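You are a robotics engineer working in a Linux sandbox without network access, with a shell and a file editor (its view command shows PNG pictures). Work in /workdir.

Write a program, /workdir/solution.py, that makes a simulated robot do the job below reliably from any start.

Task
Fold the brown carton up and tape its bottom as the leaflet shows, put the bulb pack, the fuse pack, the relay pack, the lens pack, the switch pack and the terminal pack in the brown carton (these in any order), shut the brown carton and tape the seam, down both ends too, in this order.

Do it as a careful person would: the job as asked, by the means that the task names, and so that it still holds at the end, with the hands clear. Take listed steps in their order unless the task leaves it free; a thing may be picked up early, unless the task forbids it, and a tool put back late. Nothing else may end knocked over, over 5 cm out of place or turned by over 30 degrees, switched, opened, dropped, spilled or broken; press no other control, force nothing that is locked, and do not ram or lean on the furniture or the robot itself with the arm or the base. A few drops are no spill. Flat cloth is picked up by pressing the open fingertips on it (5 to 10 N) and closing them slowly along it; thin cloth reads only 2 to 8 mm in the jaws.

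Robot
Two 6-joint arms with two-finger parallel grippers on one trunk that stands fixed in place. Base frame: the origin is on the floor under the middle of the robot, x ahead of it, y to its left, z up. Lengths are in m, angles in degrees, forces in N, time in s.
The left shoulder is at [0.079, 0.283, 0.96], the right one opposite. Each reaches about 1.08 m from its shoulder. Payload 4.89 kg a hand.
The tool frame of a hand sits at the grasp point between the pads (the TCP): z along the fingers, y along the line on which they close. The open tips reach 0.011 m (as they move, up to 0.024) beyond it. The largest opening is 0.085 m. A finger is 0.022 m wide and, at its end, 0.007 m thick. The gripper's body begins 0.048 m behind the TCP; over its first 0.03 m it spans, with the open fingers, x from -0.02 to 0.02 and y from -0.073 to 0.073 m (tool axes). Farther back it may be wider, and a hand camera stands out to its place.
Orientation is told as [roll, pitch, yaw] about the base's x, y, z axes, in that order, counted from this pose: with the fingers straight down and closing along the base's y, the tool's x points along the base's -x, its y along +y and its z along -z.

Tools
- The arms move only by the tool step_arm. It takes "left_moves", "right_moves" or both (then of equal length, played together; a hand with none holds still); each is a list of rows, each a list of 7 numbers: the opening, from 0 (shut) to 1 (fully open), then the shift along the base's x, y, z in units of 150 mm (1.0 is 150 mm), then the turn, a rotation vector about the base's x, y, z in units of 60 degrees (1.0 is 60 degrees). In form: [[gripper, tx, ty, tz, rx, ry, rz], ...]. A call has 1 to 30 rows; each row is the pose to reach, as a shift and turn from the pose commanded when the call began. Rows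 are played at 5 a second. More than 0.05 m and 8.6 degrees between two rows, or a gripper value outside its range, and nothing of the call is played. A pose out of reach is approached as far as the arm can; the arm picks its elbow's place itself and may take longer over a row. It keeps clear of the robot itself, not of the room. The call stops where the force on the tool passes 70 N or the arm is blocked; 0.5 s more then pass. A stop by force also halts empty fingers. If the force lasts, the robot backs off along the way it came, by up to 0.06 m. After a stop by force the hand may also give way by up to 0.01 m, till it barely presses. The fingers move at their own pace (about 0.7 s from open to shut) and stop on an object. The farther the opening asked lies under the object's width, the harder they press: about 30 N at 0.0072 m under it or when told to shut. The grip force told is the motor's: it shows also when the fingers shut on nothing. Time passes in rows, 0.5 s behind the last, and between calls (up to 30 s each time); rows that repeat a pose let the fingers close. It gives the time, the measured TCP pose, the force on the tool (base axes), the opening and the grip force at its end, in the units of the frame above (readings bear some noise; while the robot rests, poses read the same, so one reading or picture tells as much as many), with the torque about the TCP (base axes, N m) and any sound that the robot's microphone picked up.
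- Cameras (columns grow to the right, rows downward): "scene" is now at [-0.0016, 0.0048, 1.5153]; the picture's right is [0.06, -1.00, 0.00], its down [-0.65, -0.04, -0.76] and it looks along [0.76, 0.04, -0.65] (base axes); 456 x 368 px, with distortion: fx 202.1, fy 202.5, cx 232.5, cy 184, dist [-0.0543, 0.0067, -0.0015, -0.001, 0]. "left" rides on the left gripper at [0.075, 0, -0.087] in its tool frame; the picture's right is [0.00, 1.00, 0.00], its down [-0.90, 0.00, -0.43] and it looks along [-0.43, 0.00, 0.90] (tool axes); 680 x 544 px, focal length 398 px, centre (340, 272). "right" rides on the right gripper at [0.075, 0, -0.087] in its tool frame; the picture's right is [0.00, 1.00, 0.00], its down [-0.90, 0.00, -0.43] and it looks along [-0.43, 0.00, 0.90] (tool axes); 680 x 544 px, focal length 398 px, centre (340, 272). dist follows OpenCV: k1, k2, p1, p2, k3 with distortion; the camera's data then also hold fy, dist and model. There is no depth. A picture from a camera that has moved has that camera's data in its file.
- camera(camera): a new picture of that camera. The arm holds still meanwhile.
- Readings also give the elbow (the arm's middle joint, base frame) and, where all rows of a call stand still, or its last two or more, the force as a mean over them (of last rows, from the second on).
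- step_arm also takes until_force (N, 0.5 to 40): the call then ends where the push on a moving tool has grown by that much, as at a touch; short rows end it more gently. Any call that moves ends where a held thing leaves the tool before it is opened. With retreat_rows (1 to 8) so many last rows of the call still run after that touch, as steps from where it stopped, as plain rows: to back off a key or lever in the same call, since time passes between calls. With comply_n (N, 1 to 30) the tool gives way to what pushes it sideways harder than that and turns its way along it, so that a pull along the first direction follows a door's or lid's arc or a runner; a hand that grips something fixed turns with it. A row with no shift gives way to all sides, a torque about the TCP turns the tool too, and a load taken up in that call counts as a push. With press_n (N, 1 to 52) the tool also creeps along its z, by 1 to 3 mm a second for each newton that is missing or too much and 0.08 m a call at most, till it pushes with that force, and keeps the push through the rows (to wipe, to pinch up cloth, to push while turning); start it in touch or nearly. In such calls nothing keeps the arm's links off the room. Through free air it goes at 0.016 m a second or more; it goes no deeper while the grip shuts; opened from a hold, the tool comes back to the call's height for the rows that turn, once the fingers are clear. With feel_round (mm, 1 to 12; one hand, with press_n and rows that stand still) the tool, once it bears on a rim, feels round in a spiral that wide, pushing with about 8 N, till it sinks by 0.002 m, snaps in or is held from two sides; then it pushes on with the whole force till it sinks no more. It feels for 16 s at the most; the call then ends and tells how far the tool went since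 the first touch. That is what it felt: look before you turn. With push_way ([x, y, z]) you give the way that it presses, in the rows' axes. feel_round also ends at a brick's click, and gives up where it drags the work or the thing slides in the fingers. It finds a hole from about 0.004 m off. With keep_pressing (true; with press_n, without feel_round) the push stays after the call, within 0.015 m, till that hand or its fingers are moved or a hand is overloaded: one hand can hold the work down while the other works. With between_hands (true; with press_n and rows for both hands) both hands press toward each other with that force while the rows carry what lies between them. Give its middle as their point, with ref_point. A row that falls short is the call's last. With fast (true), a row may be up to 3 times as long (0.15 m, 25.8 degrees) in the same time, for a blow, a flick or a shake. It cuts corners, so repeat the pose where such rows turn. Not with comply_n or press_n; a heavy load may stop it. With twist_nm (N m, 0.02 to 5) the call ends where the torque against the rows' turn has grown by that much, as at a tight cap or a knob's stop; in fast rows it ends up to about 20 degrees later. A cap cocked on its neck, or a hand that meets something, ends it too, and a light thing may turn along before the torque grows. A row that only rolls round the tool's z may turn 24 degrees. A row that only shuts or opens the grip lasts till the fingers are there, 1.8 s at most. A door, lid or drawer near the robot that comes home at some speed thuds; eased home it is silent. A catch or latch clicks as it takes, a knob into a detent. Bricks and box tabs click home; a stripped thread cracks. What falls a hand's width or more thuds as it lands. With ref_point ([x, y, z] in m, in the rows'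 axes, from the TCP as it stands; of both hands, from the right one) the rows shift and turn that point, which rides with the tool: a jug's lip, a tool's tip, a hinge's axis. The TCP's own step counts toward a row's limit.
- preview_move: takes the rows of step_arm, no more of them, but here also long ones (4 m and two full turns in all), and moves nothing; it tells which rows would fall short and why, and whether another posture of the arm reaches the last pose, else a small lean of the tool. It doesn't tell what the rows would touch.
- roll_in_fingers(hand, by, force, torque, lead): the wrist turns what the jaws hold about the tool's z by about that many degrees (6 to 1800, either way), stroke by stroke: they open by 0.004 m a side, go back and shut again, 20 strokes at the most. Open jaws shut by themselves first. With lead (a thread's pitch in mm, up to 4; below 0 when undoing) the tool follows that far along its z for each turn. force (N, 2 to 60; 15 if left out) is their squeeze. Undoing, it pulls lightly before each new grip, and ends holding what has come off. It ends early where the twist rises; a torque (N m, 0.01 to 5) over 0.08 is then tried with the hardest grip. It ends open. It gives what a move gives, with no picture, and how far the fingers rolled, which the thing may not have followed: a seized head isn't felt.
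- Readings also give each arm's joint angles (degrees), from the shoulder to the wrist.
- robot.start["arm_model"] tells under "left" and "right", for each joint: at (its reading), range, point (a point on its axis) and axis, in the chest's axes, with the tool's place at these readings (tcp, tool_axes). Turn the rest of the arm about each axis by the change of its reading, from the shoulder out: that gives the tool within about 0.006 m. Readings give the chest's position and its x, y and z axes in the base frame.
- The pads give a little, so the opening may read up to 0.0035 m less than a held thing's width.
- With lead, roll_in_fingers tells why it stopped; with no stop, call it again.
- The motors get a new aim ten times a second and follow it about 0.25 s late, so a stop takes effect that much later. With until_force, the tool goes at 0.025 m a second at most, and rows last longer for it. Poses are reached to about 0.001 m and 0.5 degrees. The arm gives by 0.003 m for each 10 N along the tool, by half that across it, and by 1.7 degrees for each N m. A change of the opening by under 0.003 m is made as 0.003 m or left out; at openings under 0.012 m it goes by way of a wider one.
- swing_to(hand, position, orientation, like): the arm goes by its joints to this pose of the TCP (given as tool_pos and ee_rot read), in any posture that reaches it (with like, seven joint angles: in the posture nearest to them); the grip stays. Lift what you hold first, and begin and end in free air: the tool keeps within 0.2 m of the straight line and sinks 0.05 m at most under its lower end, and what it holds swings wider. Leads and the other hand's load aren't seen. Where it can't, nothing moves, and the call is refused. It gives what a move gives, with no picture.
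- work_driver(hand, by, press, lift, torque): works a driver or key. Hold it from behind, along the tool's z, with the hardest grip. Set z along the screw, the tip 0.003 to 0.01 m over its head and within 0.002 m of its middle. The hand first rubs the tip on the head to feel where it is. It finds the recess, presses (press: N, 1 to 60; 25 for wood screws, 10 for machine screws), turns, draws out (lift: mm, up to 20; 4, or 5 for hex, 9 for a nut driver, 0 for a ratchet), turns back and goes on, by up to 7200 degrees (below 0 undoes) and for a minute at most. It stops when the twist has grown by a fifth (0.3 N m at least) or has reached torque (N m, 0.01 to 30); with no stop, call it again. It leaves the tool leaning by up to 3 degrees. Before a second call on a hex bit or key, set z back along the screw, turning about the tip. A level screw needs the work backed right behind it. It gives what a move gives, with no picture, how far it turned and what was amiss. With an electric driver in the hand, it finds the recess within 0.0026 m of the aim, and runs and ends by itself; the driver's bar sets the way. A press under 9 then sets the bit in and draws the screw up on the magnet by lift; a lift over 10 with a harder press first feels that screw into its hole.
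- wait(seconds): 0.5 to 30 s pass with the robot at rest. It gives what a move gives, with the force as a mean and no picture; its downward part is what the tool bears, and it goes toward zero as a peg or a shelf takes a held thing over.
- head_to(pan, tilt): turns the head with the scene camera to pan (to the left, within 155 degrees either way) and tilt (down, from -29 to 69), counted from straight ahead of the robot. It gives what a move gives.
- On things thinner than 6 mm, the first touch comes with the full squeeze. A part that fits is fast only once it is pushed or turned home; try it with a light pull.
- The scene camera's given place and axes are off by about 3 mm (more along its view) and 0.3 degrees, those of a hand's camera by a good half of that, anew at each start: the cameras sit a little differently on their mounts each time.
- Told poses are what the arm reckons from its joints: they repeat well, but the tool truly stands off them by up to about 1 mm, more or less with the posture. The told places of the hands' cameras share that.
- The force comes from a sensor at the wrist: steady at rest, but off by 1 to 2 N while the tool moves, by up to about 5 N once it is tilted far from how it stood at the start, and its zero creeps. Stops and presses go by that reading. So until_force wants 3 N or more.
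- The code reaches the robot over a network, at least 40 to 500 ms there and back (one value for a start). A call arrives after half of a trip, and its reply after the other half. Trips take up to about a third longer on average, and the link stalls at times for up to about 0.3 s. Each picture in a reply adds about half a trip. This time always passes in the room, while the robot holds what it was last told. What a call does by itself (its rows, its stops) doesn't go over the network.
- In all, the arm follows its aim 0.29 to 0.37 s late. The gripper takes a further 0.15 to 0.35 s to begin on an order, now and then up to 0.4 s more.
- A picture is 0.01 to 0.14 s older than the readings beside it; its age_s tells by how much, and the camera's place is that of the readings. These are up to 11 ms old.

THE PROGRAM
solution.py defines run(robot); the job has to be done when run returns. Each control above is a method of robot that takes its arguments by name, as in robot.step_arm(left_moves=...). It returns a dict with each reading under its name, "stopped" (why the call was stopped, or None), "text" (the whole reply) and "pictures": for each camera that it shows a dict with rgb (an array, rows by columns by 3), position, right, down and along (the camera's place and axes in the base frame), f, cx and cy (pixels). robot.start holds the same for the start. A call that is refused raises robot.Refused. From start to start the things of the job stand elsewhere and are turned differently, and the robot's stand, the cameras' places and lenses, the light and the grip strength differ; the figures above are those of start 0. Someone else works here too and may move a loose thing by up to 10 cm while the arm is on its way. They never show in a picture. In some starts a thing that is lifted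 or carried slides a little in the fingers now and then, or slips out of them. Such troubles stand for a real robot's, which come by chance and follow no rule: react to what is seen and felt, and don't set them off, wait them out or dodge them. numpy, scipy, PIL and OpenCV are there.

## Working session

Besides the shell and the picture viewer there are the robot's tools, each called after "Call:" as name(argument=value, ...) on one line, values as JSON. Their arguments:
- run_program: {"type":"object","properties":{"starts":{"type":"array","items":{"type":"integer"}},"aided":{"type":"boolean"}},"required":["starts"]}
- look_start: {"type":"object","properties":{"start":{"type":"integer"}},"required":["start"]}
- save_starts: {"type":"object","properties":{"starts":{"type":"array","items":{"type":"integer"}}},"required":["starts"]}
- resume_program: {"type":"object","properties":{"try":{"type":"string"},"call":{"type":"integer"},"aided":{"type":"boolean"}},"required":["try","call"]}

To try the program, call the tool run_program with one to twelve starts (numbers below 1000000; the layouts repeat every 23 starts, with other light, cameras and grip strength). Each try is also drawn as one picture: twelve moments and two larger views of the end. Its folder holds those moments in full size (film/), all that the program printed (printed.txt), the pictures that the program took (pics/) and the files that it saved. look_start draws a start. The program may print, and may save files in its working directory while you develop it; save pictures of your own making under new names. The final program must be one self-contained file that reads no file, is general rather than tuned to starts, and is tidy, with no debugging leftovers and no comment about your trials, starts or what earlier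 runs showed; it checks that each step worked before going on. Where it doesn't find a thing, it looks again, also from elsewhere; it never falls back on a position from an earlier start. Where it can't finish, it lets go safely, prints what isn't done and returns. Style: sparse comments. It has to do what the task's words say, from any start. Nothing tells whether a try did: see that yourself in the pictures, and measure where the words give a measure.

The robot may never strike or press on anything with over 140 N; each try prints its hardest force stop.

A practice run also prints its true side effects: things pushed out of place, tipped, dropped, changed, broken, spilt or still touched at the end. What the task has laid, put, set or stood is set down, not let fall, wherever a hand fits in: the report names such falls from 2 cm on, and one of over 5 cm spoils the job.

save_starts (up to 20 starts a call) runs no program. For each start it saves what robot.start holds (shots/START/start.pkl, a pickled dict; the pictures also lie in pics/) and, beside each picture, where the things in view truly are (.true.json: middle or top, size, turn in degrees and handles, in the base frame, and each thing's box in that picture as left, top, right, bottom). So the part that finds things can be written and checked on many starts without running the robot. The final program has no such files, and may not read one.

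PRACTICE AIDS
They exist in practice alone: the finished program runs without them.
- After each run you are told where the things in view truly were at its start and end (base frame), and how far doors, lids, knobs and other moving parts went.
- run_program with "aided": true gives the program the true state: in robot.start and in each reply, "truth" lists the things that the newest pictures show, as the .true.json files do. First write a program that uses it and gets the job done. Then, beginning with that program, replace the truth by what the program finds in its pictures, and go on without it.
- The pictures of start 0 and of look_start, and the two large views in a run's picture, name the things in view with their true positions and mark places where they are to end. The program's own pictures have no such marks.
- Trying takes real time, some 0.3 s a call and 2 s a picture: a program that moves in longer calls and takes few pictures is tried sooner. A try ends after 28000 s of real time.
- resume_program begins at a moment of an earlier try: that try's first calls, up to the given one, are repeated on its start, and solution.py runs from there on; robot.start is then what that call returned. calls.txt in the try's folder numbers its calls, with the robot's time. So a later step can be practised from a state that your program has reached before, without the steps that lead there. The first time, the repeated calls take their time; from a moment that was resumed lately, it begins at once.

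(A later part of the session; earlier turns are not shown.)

```bash
cd /workdir && cat src/a_geo.py
```

```text
"""Folds up a carton, tapes its bottom, packs it, shuts it and tapes its top, with two arms."""
import contextlib
import itertools
import math
import re
from collections import namedtuple
from dataclasses import dataclass, replace

import cv2
import numpy as np
from scipy.ndimage import gaussian_filter1d
from scipy.spatial.transform import Rotation

EX, EY, EZ = np.eye(3)
DOWN = np.diag([-1.0, 1.0, -1.0])
LEFT, RIGHT = 'left', 'right'
SIDE = {LEFT: 1, RIGHT: -1}
OTHER = {LEFT: RIGHT, RIGHT: LEFT}
TABLE = 0.72
LONG, SHORT, WALL, FLAP, CARD = 0.21, 0.15, 0.096, 0.076, 0.0036
PACK = (0.052, 0.042, 0.036)
SPAN = 0.085
CAMERA = np.array([0.075, 0, -0.087])

Pose = namedtuple('Pose', 'p R g')
Box = namedtuple('Box', 'c R half')


class Failed(Exception):
    pass


# ---------------------------------------------------------------- geometry

def vec(*a):
    return np.array(a, float)


def unit(v):
    return v / np.linalg.norm(v)


def sin(deg):
    return math.sin(math.radians(deg))


def cos(deg):
    return math.cos(math.radians(deg))


def cross(a, b):
    return vec(a[1] * b[2] - a[2] * b[1], a[2] * b[0] - a[0] * b[2], a[0] * b[1] - a[1] * b[0])


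def wrap(deg, period=360):
    return (deg + period / 2) % period - period / 2


def heading(deg):
    return vec(cos(deg), sin(deg), 0)


def bearing(v):
    return math.degrees(math.atan2(v[1], v[0]))


def turn(axis, deg):
    x, y, z = unit(axis)
    k = np.array([[0, -z, y], [z, 0, -x], [-y, x, 0]])
    return np.eye(3) + sin(deg) * k + (1 - cos(deg)) * k @ k


def rotvec(R):
    return np.degrees(Rotation.from_matrix(R).as_rotvec())


def axes(x, y):
    return np.column_stack([x, y, cross(x, y)])


def frame(z, y):
    """Tool axes with the fingers along z, closing as nearly along y as that allows."""
    z = unit(z)
    y = unit(y - z * (y @ z))
    return np.column_stack([cross(y, z), y, z])


def leaning(yaw, lean):
    """Tool axes with the fingers swung from straight down toward the heading yaw."""
    return frame(heading(yaw) * sin(lean) - EZ * cos(lean), heading(yaw + 90))


def shifted(pose, by, g=None):
    return Pose(pose.p + by, pose.R, pose.g if g is None else g)


def backed(pose, by, g=None):
    return shifted(pose, -by * pose.R[:, 2], g)


def carried(pose, R, source, target):
    """The pose that moves a held thing's point source to target and turns the thing by R."""
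    return Pose(target + R @ (pose.p - source), R @ pose.R, pose.g)


def steps(a, b, most):
    return np.linspace(a, b, max(1, math.ceil(abs(b - a) / most)) + 1)[1:]


def tip_reach(g):
    """How far the fingertips stand beyond the TCP at the opening g."""
    return math.sqrt(0.0568 ** 2 - (g * SPAN / 2 - 0.0054) ** 2) - 0.032


def tips_at(point, R, g):
    return Pose(point - R[:, 2] * tip_reach(g), R, g)


def touching(point, normal, R, g):
    """The pose that sets the fingertips' nearest corner on the plane through point."""
    half = 0.011 * abs(R[:, 0] @ normal) + (g * SPAN / 2 + 0.007) * abs(R[:, 1] @ normal)
    return tips_at(point + normal * half, R, g)


def gap(balls, boxes):
    """The least distance between balls (rows of x, y, z, radius) and boxes."""
    if not len(boxes) or not len(balls):
        return 1.0
    c, R, half = (np.array(v) for v in zip(*boxes))
    d = np.abs((balls[None, :, :3] - c[:, None]) @ R) - half[:, None]
    d = np.linalg.norm(np.maximum(d, 0), axis=2) + np.minimum(d.max(axis=2), 0)
    return float((d - balls[:, 3]).min())


def over(box, points, beyond=0.0):
    """Whether points (x, y) lie over a level box, or by no more than beyond outside it."""
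    return (np.abs((points - box.c[:2]) @ box.R[:2, :2]) < box.half[:2] + beyond).all(axis=-1)


def apart(a, b):
    return float((np.linalg.norm(a[:, None, :3] - b[None, :, :3], axis=2) - a[:, None, 3] - b[None, :, 3]).min())


def placed(balls, p, R):
    return np.column_stack([balls[:, :3] @ R.T + p, balls[:, 3]])


# ---------------------------------------------------------------- the arms

UPPER, FORE, OFFSET, WRIST, TOOL = 0.425, 0.392, 0.134, 0.1, 0.242
LIMITS = np.array([[-170, 170], [-95, 112], [2, 164], [-66, 273], [-170, 170], [-175, 175]])
BODY = np.array([[0, 0, -0.26, 0.046], [0, 0, -0.21, 0.044], [0, 0, -0.165, 0.042], [0, 0, -0.125, 0.04],
                 [0, 0, -0.1, 0.034], [-0.046, 0, -0.094, 0.016], [-0.046, 0, -0.112, 0.016],
                 [0.08, 0, -0.098, 0.018], [0.058, 0, -0.11, 0.01],
                 [0, 0.052, -0.088, 0.019], [0, -0.052, -0.088, 0.019]])


def shoulder(h):
    return vec(0.06, 0.42 * SIDE[h], 0.96)


def joints(h, pose):
    """The six joint angles for a tool pose with the elbow up, or None out of reach."""
    k, (x, y, z) = SIDE[h], pose.R.T
    d = pose.p - TOOL * z - shoulder(h)
    radius = math.hypot(d[0], d[1])
    if radius < 0.2:
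        return None
    head = bearing(d) + k * math.degrees(math.asin(OFFSET / radius))
    ahead, across = heading(head), heading(head + 90)
    link = unit(cross(z, across))
    d = d - WRIST * link
    far, high = d @ ahead, d[2]
    c = (far ** 2 + high ** 2 - UPPER ** 2 - FORE ** 2) / (2 * UPPER * FORE)
    if abs(c) > 1:
        return None
    bend = math.degrees(math.acos(c))
    lift = bearing((high, far)) - bearing((UPPER + FORE * c, FORE * sin(bend)))
    return vec(-k * head, lift, bend, (lift + bend + bearing((link @ ahead, link[2])) + 76) % 360 - 76,
               bearing((-k * z @ across, z @ cross(across, link))), -k * bearing((-link @ x, link @ y)))


def chain(h, q):
    """Elbow, forearm end, first wrist point, wrist, the arm plane's outer normal and the tool axes."""
    k = SIDE[h]
    ahead, across = heading(-k * q[0]), heading(90 - k * q[0])
    elbow = shoulder(h) + UPPER * (ahead * sin(q[1]) + EZ * cos(q[1]))
    end = elbow + FORE * (ahead * sin(q[1] + q[2]) + EZ * cos(q[1] + q[2]))
    rise = q[3] - q[1] - q[2]
    link = ahead * cos(rise) + EZ * sin(rise)
    z = cross(across, link) * sin(q[4]) - k * across * cos(q[4])
    x = k * cross(z, link) * sin(q[5]) - link * cos(q[5])
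    first = end - k * across * OFFSET
    return elbow, end, first, first + WRIST * link, k * across, axes(x, cross(z, x))


def tool_pose(h, q, g):
    *_, wrist, _, R = chain(h, q)
    return Pose(wrist + TOOL * R[:, 2], R, g)


def freedom(q):
    """Room left to the reach and the joint limits, in metres or their like."""
    stretch = math.sqrt(UPPER ** 2 + FORE ** 2 + 2 * UPPER * FORE * cos(q[2]))
    limit = min((q - LIMITS[:, 0]).min(), (LIMITS[:, 1] - q).min(), q[4] - 12, 168 - q[4])
    return min(UPPER + FORE - stretch, limit * 0.0025)


def hand_balls(pose, fingers=True):
    w = pose.g * SPAN / 2
    tip = tip_reach(pose.g)
    rows = [(0.036 + w * 0.55, -0.066, 0.016), (0.016 + w, tip - 0.06, 0.017)]
    if fingers:
        rows += [(0.006 + w, tip - 0.035, 0.012), (0.002 + w, tip - 0.02, 0.01), (0.001 + w, tip - 0.008, 0.008)]
    pairs = [(0, s * y, z, r) for y, z, r in rows for s in (1, -1)]
    return placed(np.vstack([BODY, pairs]), pose.p, pose.R)


def link_balls(h, q):
    elbow, end, first, wrist, out, _ = chain(h, q)
    rows = [(*(elbow + (end - elbow) * t), 0.046) for t in np.linspace(0.15, 1, 7)]
    rows += [(*(shoulder(h) + (elbow - shoulder(h)) * t - out * 0.138), 0.065) for t in np.linspace(0.4, 1, 5)]
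    rows += [(*p, 0.047) for p in (end + out * 0.015, (end + first) / 2, first * 1.2 - wrist * 0.2, (first + wrist) / 2)]
    return np.array(rows + [(*elbow, 0.07)])


# ---------------------------------------------------------------- the things

FLAPS = {'near': ('short', -1), 'far': ('short', 1), 'right': ('long', -1), 'left': ('long', 1)}


@dataclass(frozen=True)
class Carton:
    """The walls' middle, the seam's heading, the corner angle and how far the upper flaps are folded in.

    The seam runs along e from the near flap to the far one, and f points to the left of it."""
    x: float
    y: float
    yaw: float
    stance: str = 'inverted'
    corner: float = 90.0
    near: float = 0.0
    far: float = 0.0
    right: float = 0.0
    left: float = 0.0

    @property
    def e(self):
        return heading(self.yaw)

    @property
    def f(self):
        return heading(self.yaw + 90)

    @property
    def middle(self):
        height = {'flat': 0, 'inverted': FLAP + WALL / 2, 'side': CARD + SHORT / 2, 'upright': CARD + WALL / 2}
        return vec(self.x, self.y, TABLE + height[self.stance])

    def at(self, e, f, z):
        return self.middle + self.e * e + self.f * f + EZ * z

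    def on_lid(self, e, f, z):
        return self.at(e, f, WALL / 2 + CARD + z)

    @property
    def inside(self):
        return Box(self.middle, axes(self.e, self.f), vec(LONG, SHORT, WALL) / 2)

    def crease(self, name):
        """Middle, direction and outward normal of an upper flap's crease."""
        kind, k = FLAPS[name]
        d = heading(self.yaw + self.corner)
        if kind == 'long':
            return self.middle + k * d * SHORT / 2 + EZ * WALL / 2, self.e, k * self.f
        return self.at(k * LONG / 2, 0, WALL / 2 - 0.004), d, k * cross(d, EZ)

    def flap(self, name, angle=None):
        """The crease's middle and direction, the way up the flap and its outer normal."""
        angle = getattr(self, name) if angle is None else angle
        crease, along, out = self.crease(name)
        return crease, along, EZ * cos(angle) - out * sin(angle), out * cos(angle) + EZ * sin(angle)

    def boxes(self):
        e, f, mid, R = self.e, self.f, self.middle, axes(self.e, self.f)
        if self.stance == 'flat':
            layers = (-0.075, 0.105, 0.124, 0.0018, 0.0018), (0.075, 0.105, 0.124, 0.009, 0.003), (-0.105, 0.075, 0.12, 0.0075, 0.003)
            return [Box(mid + e * s + EZ * z, R, vec(a, b, c)) for s, a, b, z, c in layers]
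        if self.stance == 'side':
            return [Box(mid - f * (FLAP - CARD) / 2, R, vec(LONG / 2 + CARD, (WALL + FLAP + CARD) / 2, SHORT / 2 + CARD))]
        out = []
        for name, (kind, _) in FLAPS.items():
            half = (LONG if kind == 'long' else SHORT) / 2
            crease, along, normal = self.crease(name)
            foot = TABLE + 0.004 * (kind == 'short')
            out.append(Box(vec(*crease[:2], (foot + crease[2]) / 2) + normal * CARD / 2, np.column_stack([along, normal, EZ]),
                           vec(half + 0.002, CARD / 2, (crease[2] - foot) / 2)))
            *_, up, normal = self.flap(name)
            out.append(Box(crease + up * FLAP / 2 + normal * CARD / 2, np.column_stack([along, normal, up]),
                           vec(half - 0.0025, CARD / 2, FLAP / 2)))
        return out


@dataclass(frozen=True)
class Pack:
    x: float
    y: float
    yaw: float
    floor: float
    size: tuple = PACK

    @property
    def middle(self):
        return vec(self.x, self.y, self.floor + self.size[2] / 2)

    def boxes(self):
        return [Box(self.middle, turn(EZ, self.yaw), vec(*self.size) / 2)]


# The tape gun's own axes: x along the handle toward the head, y toward the roll, z along the roll's axis.
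ROLL, ROLLER = vec(0.129, 0.027, 0), vec(0.2345, -0.032, 0)
ROLL_RADIUS, ROLLER_RADIUS, TAPE = 0.0535, 0.012, 0.05
GUN_BALLS = np.array([[-0.045, 0, 0, 0.02], [0, 0, 0, 0.02], [0.07, 0.02, 0, 0.03], [0.129, 0.027, 0, 0.059],
                      [0.19, 0, 0, 0.04], [0.2345, -0.032, 0, 0.028]])


@dataclass(frozen=True)
class Gun:
    x: float
    y: float
    yaw: float

    @property
    def middle(self):
        return vec(self.x, self.y, TABLE + 0.029)

    def boxes(self):
        R = turn(EZ, self.yaw)
        parts = ((0.005, 0, 0.066, 0.011, 0.017), (0.129, 0.027, 0.055, 0.055, 0.029), (0.21, -0.015, 0.04, 0.035, 0.029))
        return [Box(self.middle + R @ vec(x, y, 0), R, vec(*half)) for x, y, *half in parts]


class Handle(Gun):
    def boxes(self):
        return super().boxes()[:1]
```

```bash
cd /workdir && cat src/b_see.py
```

```text
# ---------------------------------------------------------------- seeing

CORNERS = np.array(list(itertools.product((-1, 1), repeat=3)), float)
EDGES = np.array([(i, j) for i in range(8) for j in range(i) if np.abs(CORNERS[i] - CORNERS[j]).sum() == 2])
MAP_STEP, MAP_X, MAP_Y = 0.002, (0.45, 1.25), (-0.95, 0.6)
MAP = np.stack(np.meshgrid(np.arange(*MAP_X, MAP_STEP), np.arange(*MAP_Y, MAP_STEP), indexing='ij'), axis=-1)


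def tints(rgb):
    """Lightness, warmth and greenness of white-balanced colours."""
    r, g, b = np.moveaxis(rgb, -1, 0)
    total = r + g + b + 0.08
    return np.stack([total / 3, (r - b) / total, (g - (r + b) / 2) / total], axis=-1).astype(np.float32)


class View:
    """A hand camera's picture with the pixels that the robot hides marked."""

    def __init__(self, picture, balls):
        self.eye = vec(*picture['position'])
        self.R = np.column_stack([picture['right'], picture['down'], picture['along']])
        self.f, self.centre = picture['f'], vec(picture['cx'], picture['cy'])
        self.rgb = cv2.GaussianBlur(np.asarray(picture['rgb'], np.float32), (0, 0), 0.7)
        self.tint = None
        self.open = np.zeros(self.rgb.shape[:2], np.uint8)
        self.open[2:-2, 2:-2] = 1
        ring = np.array([heading(a) for a in range(0, 360, 30)])
        for *p, r in balls:
            ray = vec(*p) - self.eye
            if ray @ self.R[:, 2] > r:
                rim = self.project(p + ring @ frame(ray, self.R[:, 0]).T * (r * 1.15 + 0.002))
                cv2.fillConvexPoly(self.open, np.clip(rim, -3000, 3000).astype(np.int32), 0)

    def balance(self, white):
        self.tint = tints(self.rgb / white)

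    def project(self, points):
        d = (points - self.eye) @ self.R
        return self.centre + self.f * d[..., :2] / np.maximum(d[..., 2:], 0.005)

    def on_plane(self, pixels, z):
        rays = np.concatenate([(pixels - self.centre) / self.f, np.ones_like(pixels[..., :1])], axis=-1) @ self.R.T
        return self.eye + rays * (z - self.eye[2]) / np.minimum(rays[..., 2:], -1e-3)

    def sample(self, image, pixels):
        pixels = pixels.astype(np.float32)
        return cv2.remap(image, pixels[..., 0], pixels[..., 1], cv2.INTER_LINEAR)

    def outline(self, boxes):
        mask = np.zeros_like(self.open)
        for box in boxes:
            corners = np.clip(self.project(box.c + (CORNERS * box.half) @ box.R.T), -5000, 5000)
            cv2.fillConvexPoly(mask, cv2.convexHull(np.rint(corners * 16).astype(np.int32)), 1, shift=4)
        return mask

    def from_above(self, image, z, hidden=()):
        """The image laid on the level z of the map, and where it is valid."""
        pixels = self.project(np.dstack([MAP, np.full(MAP.shape[:2], z)]))
        return self.sample(image, pixels), self.sample(self.open & (1 - self.outline(hidden)), pixels) > 0


def blocked(eye, points, boxes):
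    hit = np.zeros(len(points), bool)
    rays = eye - points
    rays /= np.linalg.norm(rays, axis=1, keepdims=True)
    for box in boxes:
        start, way = (points + rays * 0.0015 - box.c) @ box.R, rays @ box.R + 1e-9
        a, b = (-box.half - start) / way, (box.half - start) / way
        hit |= np.maximum(np.minimum(a, b).max(axis=1), 0) < np.maximum(a, b).min(axis=1)
    return hit


def edge_points(boxes, spacing):
    """Points along the boxes' longer edges, with their directions."""
    points, ways = [], []
    for box in boxes:
        corners = box.c + (CORNERS * box.half) @ box.R.T
        for a, b in corners[EDGES]:
            length = math.dist(a, b)
            count = int(length / spacing + 0.501) if length > 0.015 else 0
            points += [a + (b - a) * (i + 0.5) / count for i in range(count)]
            ways += [(b - a) / length] * count
    return np.array(points), np.array(ways)


def contrast_profiles(view, boxes, points, ways, reach, hidden, edge):
    """For each visible edge point: its normal in the picture and how well each shift along that fits."""
    pixels = view.project(points)
    normals = (view.project(points + ways * 0.001) - pixels)[:, ::-1] * (1, -1)
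    normals /= np.linalg.norm(normals, axis=1, keepdims=True) + 1e-9
    seen = (view.sample(view.open, pixels[None])[0] > 0) & ~blocked(view.eye, points, list(boxes) + list(hidden))
    pixels, normals = pixels[seen], normals[seen]
    if not seen.any():
        return seen, normals, np.zeros((0, 2 * reach + 1)), np.zeros(0, bool)
    filled = view.sample(view.outline(boxes), np.stack([pixels + normals * 2.2, pixels - normals * 2.2]))
    normals[filled[0] > filled[1]] *= -1
    rim = filled[0] != filled[1]
    line = pixels[:, None] + normals[:, None] * np.arange(-reach - 2, reach + 3)[:, None]
    tint, valid = view.sample(view.tint, line), view.sample(view.open, line) > 0
    tint[..., 0] = 0.25 * np.log(tint[..., 0] + 0.12)
    change = (tint[:, :-4] + tint[:, 1:-3] - tint[:, 3:-1] - tint[:, 4:]) / 2
    if edge is None:
        # an outline has a plain ground outside it, unlike print
        sharp = np.linalg.norm(change * (1.4, 1, 2), axis=2)
        beyond = np.pad(sharp, ((0, 0), (0, 9)))
        clutter = np.max([beyond[:, k:k + sharp.shape[1]] for k in (5, 7, 9)], axis=0)
        score = np.where(rim[:, None], np.tanh(sharp / 0.06) * (1 - 0.7 * np.tanh(clutter / (sharp + 0.05))), 0.3 * np.tanh(sharp / 0.06))
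    else:
        score = np.tanh(np.linalg.norm(change, axis=2) / 0.12)
        # card is warmer than the table, but not than the floor in front of it
        rim &= view.on_plane(pixels + normals * 4, TABLE)[:, 0] > edge + 0.003
        score = np.where(rim[:, None], np.tanh(np.maximum(change[..., 1], 0) / 0.06), 0.3 * score)
    return seen, normals, score * (valid[:, :-4] & valid[:, 4:]), rim


def fit(views, thing, spans, rounds=4, hidden=(), edge=None, spacing=0.012):
    """Shifts the named fields of thing, within spans, till its edges meet those in the pictures.

    Returns the thing and the mean fit of its outline, from 0 to 1."""
    names, span = list(spans), vec(*spans.values())
    draws = np.random.default_rng(0).uniform(-1, 1, (min(4000, 40 ** len(span)), len(span)))
    draws[0] = 0
    quality = 0.0
    for _ in range(rounds):
        boxes = thing.boxes()
        points, ways = edge_points(boxes, spacing)
        moved = [edge_points(replace(thing, **{n: getattr(thing, n) + s * 0.01}).boxes(), spacing)[0] for n, s in zip(names, span)]
        total, rims = np.zeros(len(draws)), []
        for view in views:
            slopes = np.stack([view.project(m) - view.project(points) for m in moved], axis=2) * 100
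            inside = view.sample(view.open, view.project(points)[None])[0] > 0
            if not inside.any():
                continue
            reach = int(np.clip(np.percentile(np.linalg.norm(slopes[inside], axis=1).sum(axis=1), 90), 8, 120))
            seen, normals, score, rim = contrast_profiles(view, boxes, points, ways, reach, hidden, edge)
            if seen.any():
                shifts = draws @ np.einsum('ni,nij->jn', normals, slopes[seen])
                smooth = gaussian_filter1d(score, max(0.8, reach / 14), axis=1, mode='constant')
                at = np.clip(shifts + reach, 0, 2 * reach - 0.001)
                rows, low = np.arange(len(score)), at.astype(int)
                total += (smooth[rows, low] * (1 + low - at) + smooth[rows, low + 1] * (at - low)).sum(axis=1)
                rims.append((score[rim], low[:, rim]))
        best = int(total.argmax())
        thing = replace(thing, **{n: float(getattr(thing, n) + d) for n, d in zip(names, draws[best] * span)})
        slack = np.arange(-2, 4)[:, None]
        found = [s[np.arange(len(s)), np.clip(low[best] + slack, 0, s.shape[1] - 1)].max(axis=0) for s, low in rims]
        quality = float(sum(v.sum() for v in found) / (sum(len(v) for v in found) + 3))
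        span = span / 2.5
    return thing, quality


def quality_of(found):
    return found[1]


def fit_carton(views, guess, edge, far, free=()):
    """The carton within far of the guess, with the angles named in free fitted as well."""
    place = dict(x=far, y=far, yaw=far * 400)
    carton, _ = fit(views, guess, {**place, 'corner': 14} if 'corner' in free else place, 3, edge=edge)
    for name in FLAPS:
        if name in free:
            carton, _ = fit(views, carton, {name: 22}, 2, edge=edge)
    return fit(views, carton, dict(x=0.003, y=0.003, yaw=1.5, **dict.fromkeys(free, 3)), 3, edge=edge)


def search_carton(views, guess, edge, free):
    """The carton up to about 0.12 m and 30 degrees from the guess."""
    ring = [replace(guess, x=guess.x + r * cos(a), y=guess.y + r * sin(a), yaw=guess.yaw + d)
            for r, step in ((0.0, 360), (0.045, 60), (0.09, 30)) for a in range(0, 360, step) for d in (-14, 14)]
    rough = sorted((fit(views, g, dict(x=0.03, y=0.03, yaw=16), 2, edge=edge, spacing=0.03) for g in ring), key=quality_of)
    return max((fit_carton(views, carton, edge, 0.015, free) for carton, _ in rough[-3:]), key=quality_of)


def outline_fit(views, carton, edge):
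    return fit(views, carton, dict(x=0.004, y=0.004, yaw=1), 2, edge=edge)[1]


def largest(mask, opening=3):
    mask = cv2.morphologyEx(mask.astype(np.uint8), cv2.MORPH_OPEN, np.ones((opening, opening), np.uint8))
    count, labels, stats, _ = cv2.connectedComponentsWithStats(mask)
    return [labels == i for i in 1 + np.argsort(-stats[1:, cv2.CC_STAT_AREA])[:min(6, count - 1)]]


def rectangle(mask):
    """Middle, long side's heading, length and width of the rectangle round a patch of the map."""
    middle, (a, b), angle = cv2.minAreaRect(MAP[mask].astype(np.float32))
    return vec(*middle, 0), wrap(angle if a > b else angle + 90, 180), max(a, b), min(a, b)


def table_white(view):
    rgb, valid = view.from_above(view.rgb, TABLE)
    rgb = rgb[valid & (MAP[..., 0] > 0.7) & (MAP[..., 0] < 1.0) & (MAP[..., 1] < 0.15)]
    tint = tints(rgb / 128)
    grey = (np.abs(tint[:, 1] - 0.02) < 0.1) & (np.abs(tint[:, 2]) < 0.05) & (tint[:, 0] > 0.4)
    if grey.sum() < 500:
        raise Failed('the table was not seen')
    return np.median(rgb[grey], axis=0)


def top_map(views, z, hidden=()):
    """The tints of the views laid on the level z; each place from the camera that is nearest above it."""
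    out, nearest = np.full((*MAP.shape[:2], 3), np.nan, np.float32), np.full(MAP.shape[:2], 9.0)
    for view in views:
        tint, valid = view.from_above(view.tint, z, hidden)
        distance = np.linalg.norm(MAP - view.eye[:2], axis=2)
        valid &= distance < nearest
        out[valid], nearest[valid] = tint[valid], distance[valid]
    return np.moveaxis(out, -1, 0)


def find_table(views):
    """The front edge's x and the top's left end."""
    light, warm, green = top_map(views, TABLE)
    patches = largest((np.abs(warm) < 0.06) & (np.abs(green) < 0.035) & (light > 0.45), 5)
    if not patches or patches[0].sum() < 20000:
        return None
    grey = patches[0]
    fronts = MAP[grey.argmax(axis=0), 0, 0][grey.sum(axis=0) > 30]
    ends = MAP[0, grey.shape[1] - 1 - grey[:, ::-1].argmax(axis=1), 1][grey.sum(axis=1) > 30]
    return float(np.percentile(fronts, 35)), float(np.percentile(ends, 60))


def find_tray(views, top):
    light, warm, green = top_map(views, TABLE + 0.008)
    for patch in largest(top & (green > 0.06) & (warm > -0.1) & (warm < 0.12)):
        middle, yaw, length, width = rectangle(patch)
        if abs(length - 0.26) < 0.035 and abs(width - 0.19) < 0.035:
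            return Box(middle + EZ * (TABLE + 0.006), turn(EZ, yaw), vec(0.13, 0.095, 0.006))


def find_flat_carton(views, top, edge):
    light, warm, green = top_map(views, TABLE + 0.008)
    card = top & (warm > 0.11) & (warm < 0.32) & (np.abs(green) < 0.04)
    for patch in largest(cv2.morphologyEx(card.astype(np.uint8), cv2.MORPH_CLOSE, np.ones((3, 3))), 11):
        middle, yaw, length, width = rectangle(patch)
        if 0.3 < length < 0.42 and 0.17 < width < 0.3:
            guess = Carton(*middle[:2], wrap(yaw + 90, 180) - 90, 'flat')
            carton, quality = fit(views, guess, dict(x=0.04, y=0.04, yaw=8), edge=edge)
            if quality > 0.6:
                return carton


def fit_gun(views, guess, far):
    handle, quality = fit(views, Handle(guess.x, guess.y, guess.yaw), dict(x=far, y=far, yaw=far * 500), 4, guess.boxes()[1:], spacing=0.006)
    return Gun(handle.x, handle.y, handle.yaw), quality


def find_gun(views, top):
    """The gun from its long red handle, with the roll beyond one end and to the left of it."""
    found = [(None, 0.72)]
    for view in views:
        light, warm, green = top_map([view], TABLE + 0.04)
        for patch in largest(top & (warm > 0.12) & (green < -0.075)):
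            middle, yaw, length, width = rectangle(patch)
            if 0.1 < length < 0.16 and 0.015 < width < 0.055:
                for way in (yaw, yaw + 180):
                    roll = np.linalg.norm(MAP - (middle + turn(EZ, way) @ ROLL)[:2], axis=2) < 0.045
                    if (warm[roll] > 0.08).mean() > 0.75 and (green[roll] < -0.035).mean() > 0.25:
                        found.append(fit_gun(views, Gun(*middle[:2], wrap(way)), 0.02))
    return max(found, key=quality_of)[0]


PACK_TINTS = {
    'bulb': lambda light, warm, green: (warm > 0.25) & (green > 0.05),
    'fuse': lambda light, warm, green: (warm > 0.25) & (green < -0.13),
    'relay': lambda light, warm, green: warm < -0.16,
    'lens': lambda light, warm, green: (warm > 0.33) & (green > -0.13) & (green < 0.05),
    'switch': lambda light, warm, green: (light < 0.45) & (np.abs(green) < 0.035) & (warm > -0.11) & (warm < 0.11 + 0.1 * (light < 0.2)),
    'terminal': lambda light, warm, green: (light > 0.5) & (np.abs(green) < 0.04) & (np.abs(warm) < 0.13),
}


def bears_label(view, name, pack, hidden):
    """Whether the top face shows the pack's colour, with print on it."""
    box, = pack.boxes()
    points = box.c + np.array(list(itertools.product(*[np.linspace(-0.8, 0.8, 32)] * 2, [1]))) * box.half @ box.R.T
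    pixels = view.project(points).reshape(32, 32, 2)
    seen = (view.sample(view.open, pixels) > 0) & ~blocked(view.eye, points, hidden).reshape(32, 32)
    tint = view.sample(view.tint, pixels)
    printed = np.hypot(*np.gradient(np.log(tint[..., 0] + 0.03))) > 0.08
    return seen.mean() > 0.25 and PACK_TINTS[name](*tint[seen].T).mean() > 0.3 and printed[seen].mean() > 0.25


def fit_pack(view, name, guess, yaws, hidden):
    """The pack within about 0.015 m of the guess and how well it fits."""
    found = (None, 0.0)
    for (dx, dy), yaw in itertools.product(((0, 0), (0.01, 0), (-0.01, 0), (0, 0.01), (0, -0.01)), yaws):
        pack = replace(guess, x=guess.x + dx, y=guess.y + dy, yaw=guess.yaw + yaw)
        pack, _ = fit([view], pack, dict(x=0.009, y=0.009, yaw=20), 2, hidden, spacing=0.005)
        pack, quality = fit([view], pack, dict(x=0.003, y=0.003, yaw=5), 2, hidden, spacing=0.005)
        if quality > found[1] and bears_label(view, name, pack, hidden):
            found = (pack, quality)
        if found[1] > 0.87:
            break
    return found


def find_pack(view, name, region, floor_at, hidden):
    """A pack by its colour and print; it may stand on any of its sides."""
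    tint = top_map([view], TABLE + 0.04, hidden)
    printed = np.hypot(*np.gradient(np.log(tint[0] + 0.1))) > 0.12
    share = np.prod([np.minimum(cv2.blur((mask & region).astype(np.float32), (19, 19)), most)
                     for mask, most in ((PACK_TINTS[name](*tint), 0.7), (printed, 0.4))], axis=0)
    places = []
    while len(places) < 5 and share.max() > 0.02:
        places.append(MAP[np.unravel_index(share.argmax(), share.shape)])
        share[np.linalg.norm(MAP - places[-1], axis=2) < 0.02] = 0
    found = (None, 0.68)
    for order, handicap in (((0, 1, 2), 0.0), ((0, 2, 1), 0.06), ((1, 2, 0), 0.06)):
        for x, y in places:
            if found[1] < 0.8:
                guess = Pack(x, y, 0, floor_at(x, y), tuple(PACK[i] for i in order))
                pack, quality = fit_pack(view, name, guess, (0, 45, 90, 135), hidden)
                found = max(found, (pack, quality - handicap), key=quality_of)
    return found[0]


def find_roller(view, empty, hand, hold):
    """The hold with the roller where its tape has come into the picture; the jaws fix the plane that it lies in."""
    ahead, _, across = (hand.R @ hold.R).T
    a, b = np.meshgrid(np.arange(-0.05, 0.04, 0.001), np.arange(-0.08, 0.08, 0.001), indexing='ij')
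    pixels = view.project(hand.p + hand.R @ hold.roller + a[..., None] * ahead + b[..., None] * across)
    tint = view.sample(view.tint, pixels)
    new = np.linalg.norm(tint - empty.sample(empty.tint, pixels), axis=2) > 0.07
    tape = (new & (tint[..., 1] > 0.2) & (np.abs(tint[..., 2]) < 0.09) & (view.sample(view.open, pixels) > 0)).astype(np.float32)
    pattern = np.full((26, 58), -1.0, np.float32)
    pattern[:18, 5:53] = 1
    score = cv2.matchTemplate(tape, pattern, cv2.TM_CCORR) / (pattern > 0).sum()
    i, j = np.unravel_index(score.argmax(), score.shape)
    if score[i, j] < 0.6:
        return None
    roller = hold.roller + hold.R @ vec(a[i + 18, 0] - ROLLER_RADIUS - 0.001, 0, b[0, j + 29] - 0.0005)
    return gun_hold(90 - math.degrees(math.atan2(-roller[0], roller[2])) - 1.2)._replace(roller=roller)


def tape_share(views, carton, k):
    """How much of the seam (k is 0) or of the top of an end wall (k is 1 or -1) is under tape."""
    if k:
        line, normal = [carton.on_lid(k * (LONG / 2 + CARD), 0, -z) for z in np.linspace(0.01, 0.032, 8)], k * carton.e
    else:
        line, normal = [carton.on_lid(s, 0, 0) for s in np.linspace(-0.095, 0.095, 20)], EZ
    points = np.array(line)[:, None] + vec(-0.052, -0.008, 0.008, 0.052)[:, None] * carton.f
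    view = max(views, key=lambda view: unit(view.eye - line[4]) @ normal)
    warm = view.sample(view.tint, view.project(points))[..., 1]
    return float((warm[:, 1:3].min(axis=1) > warm[:, ::3].min(axis=1) + 0.06).mean())
```

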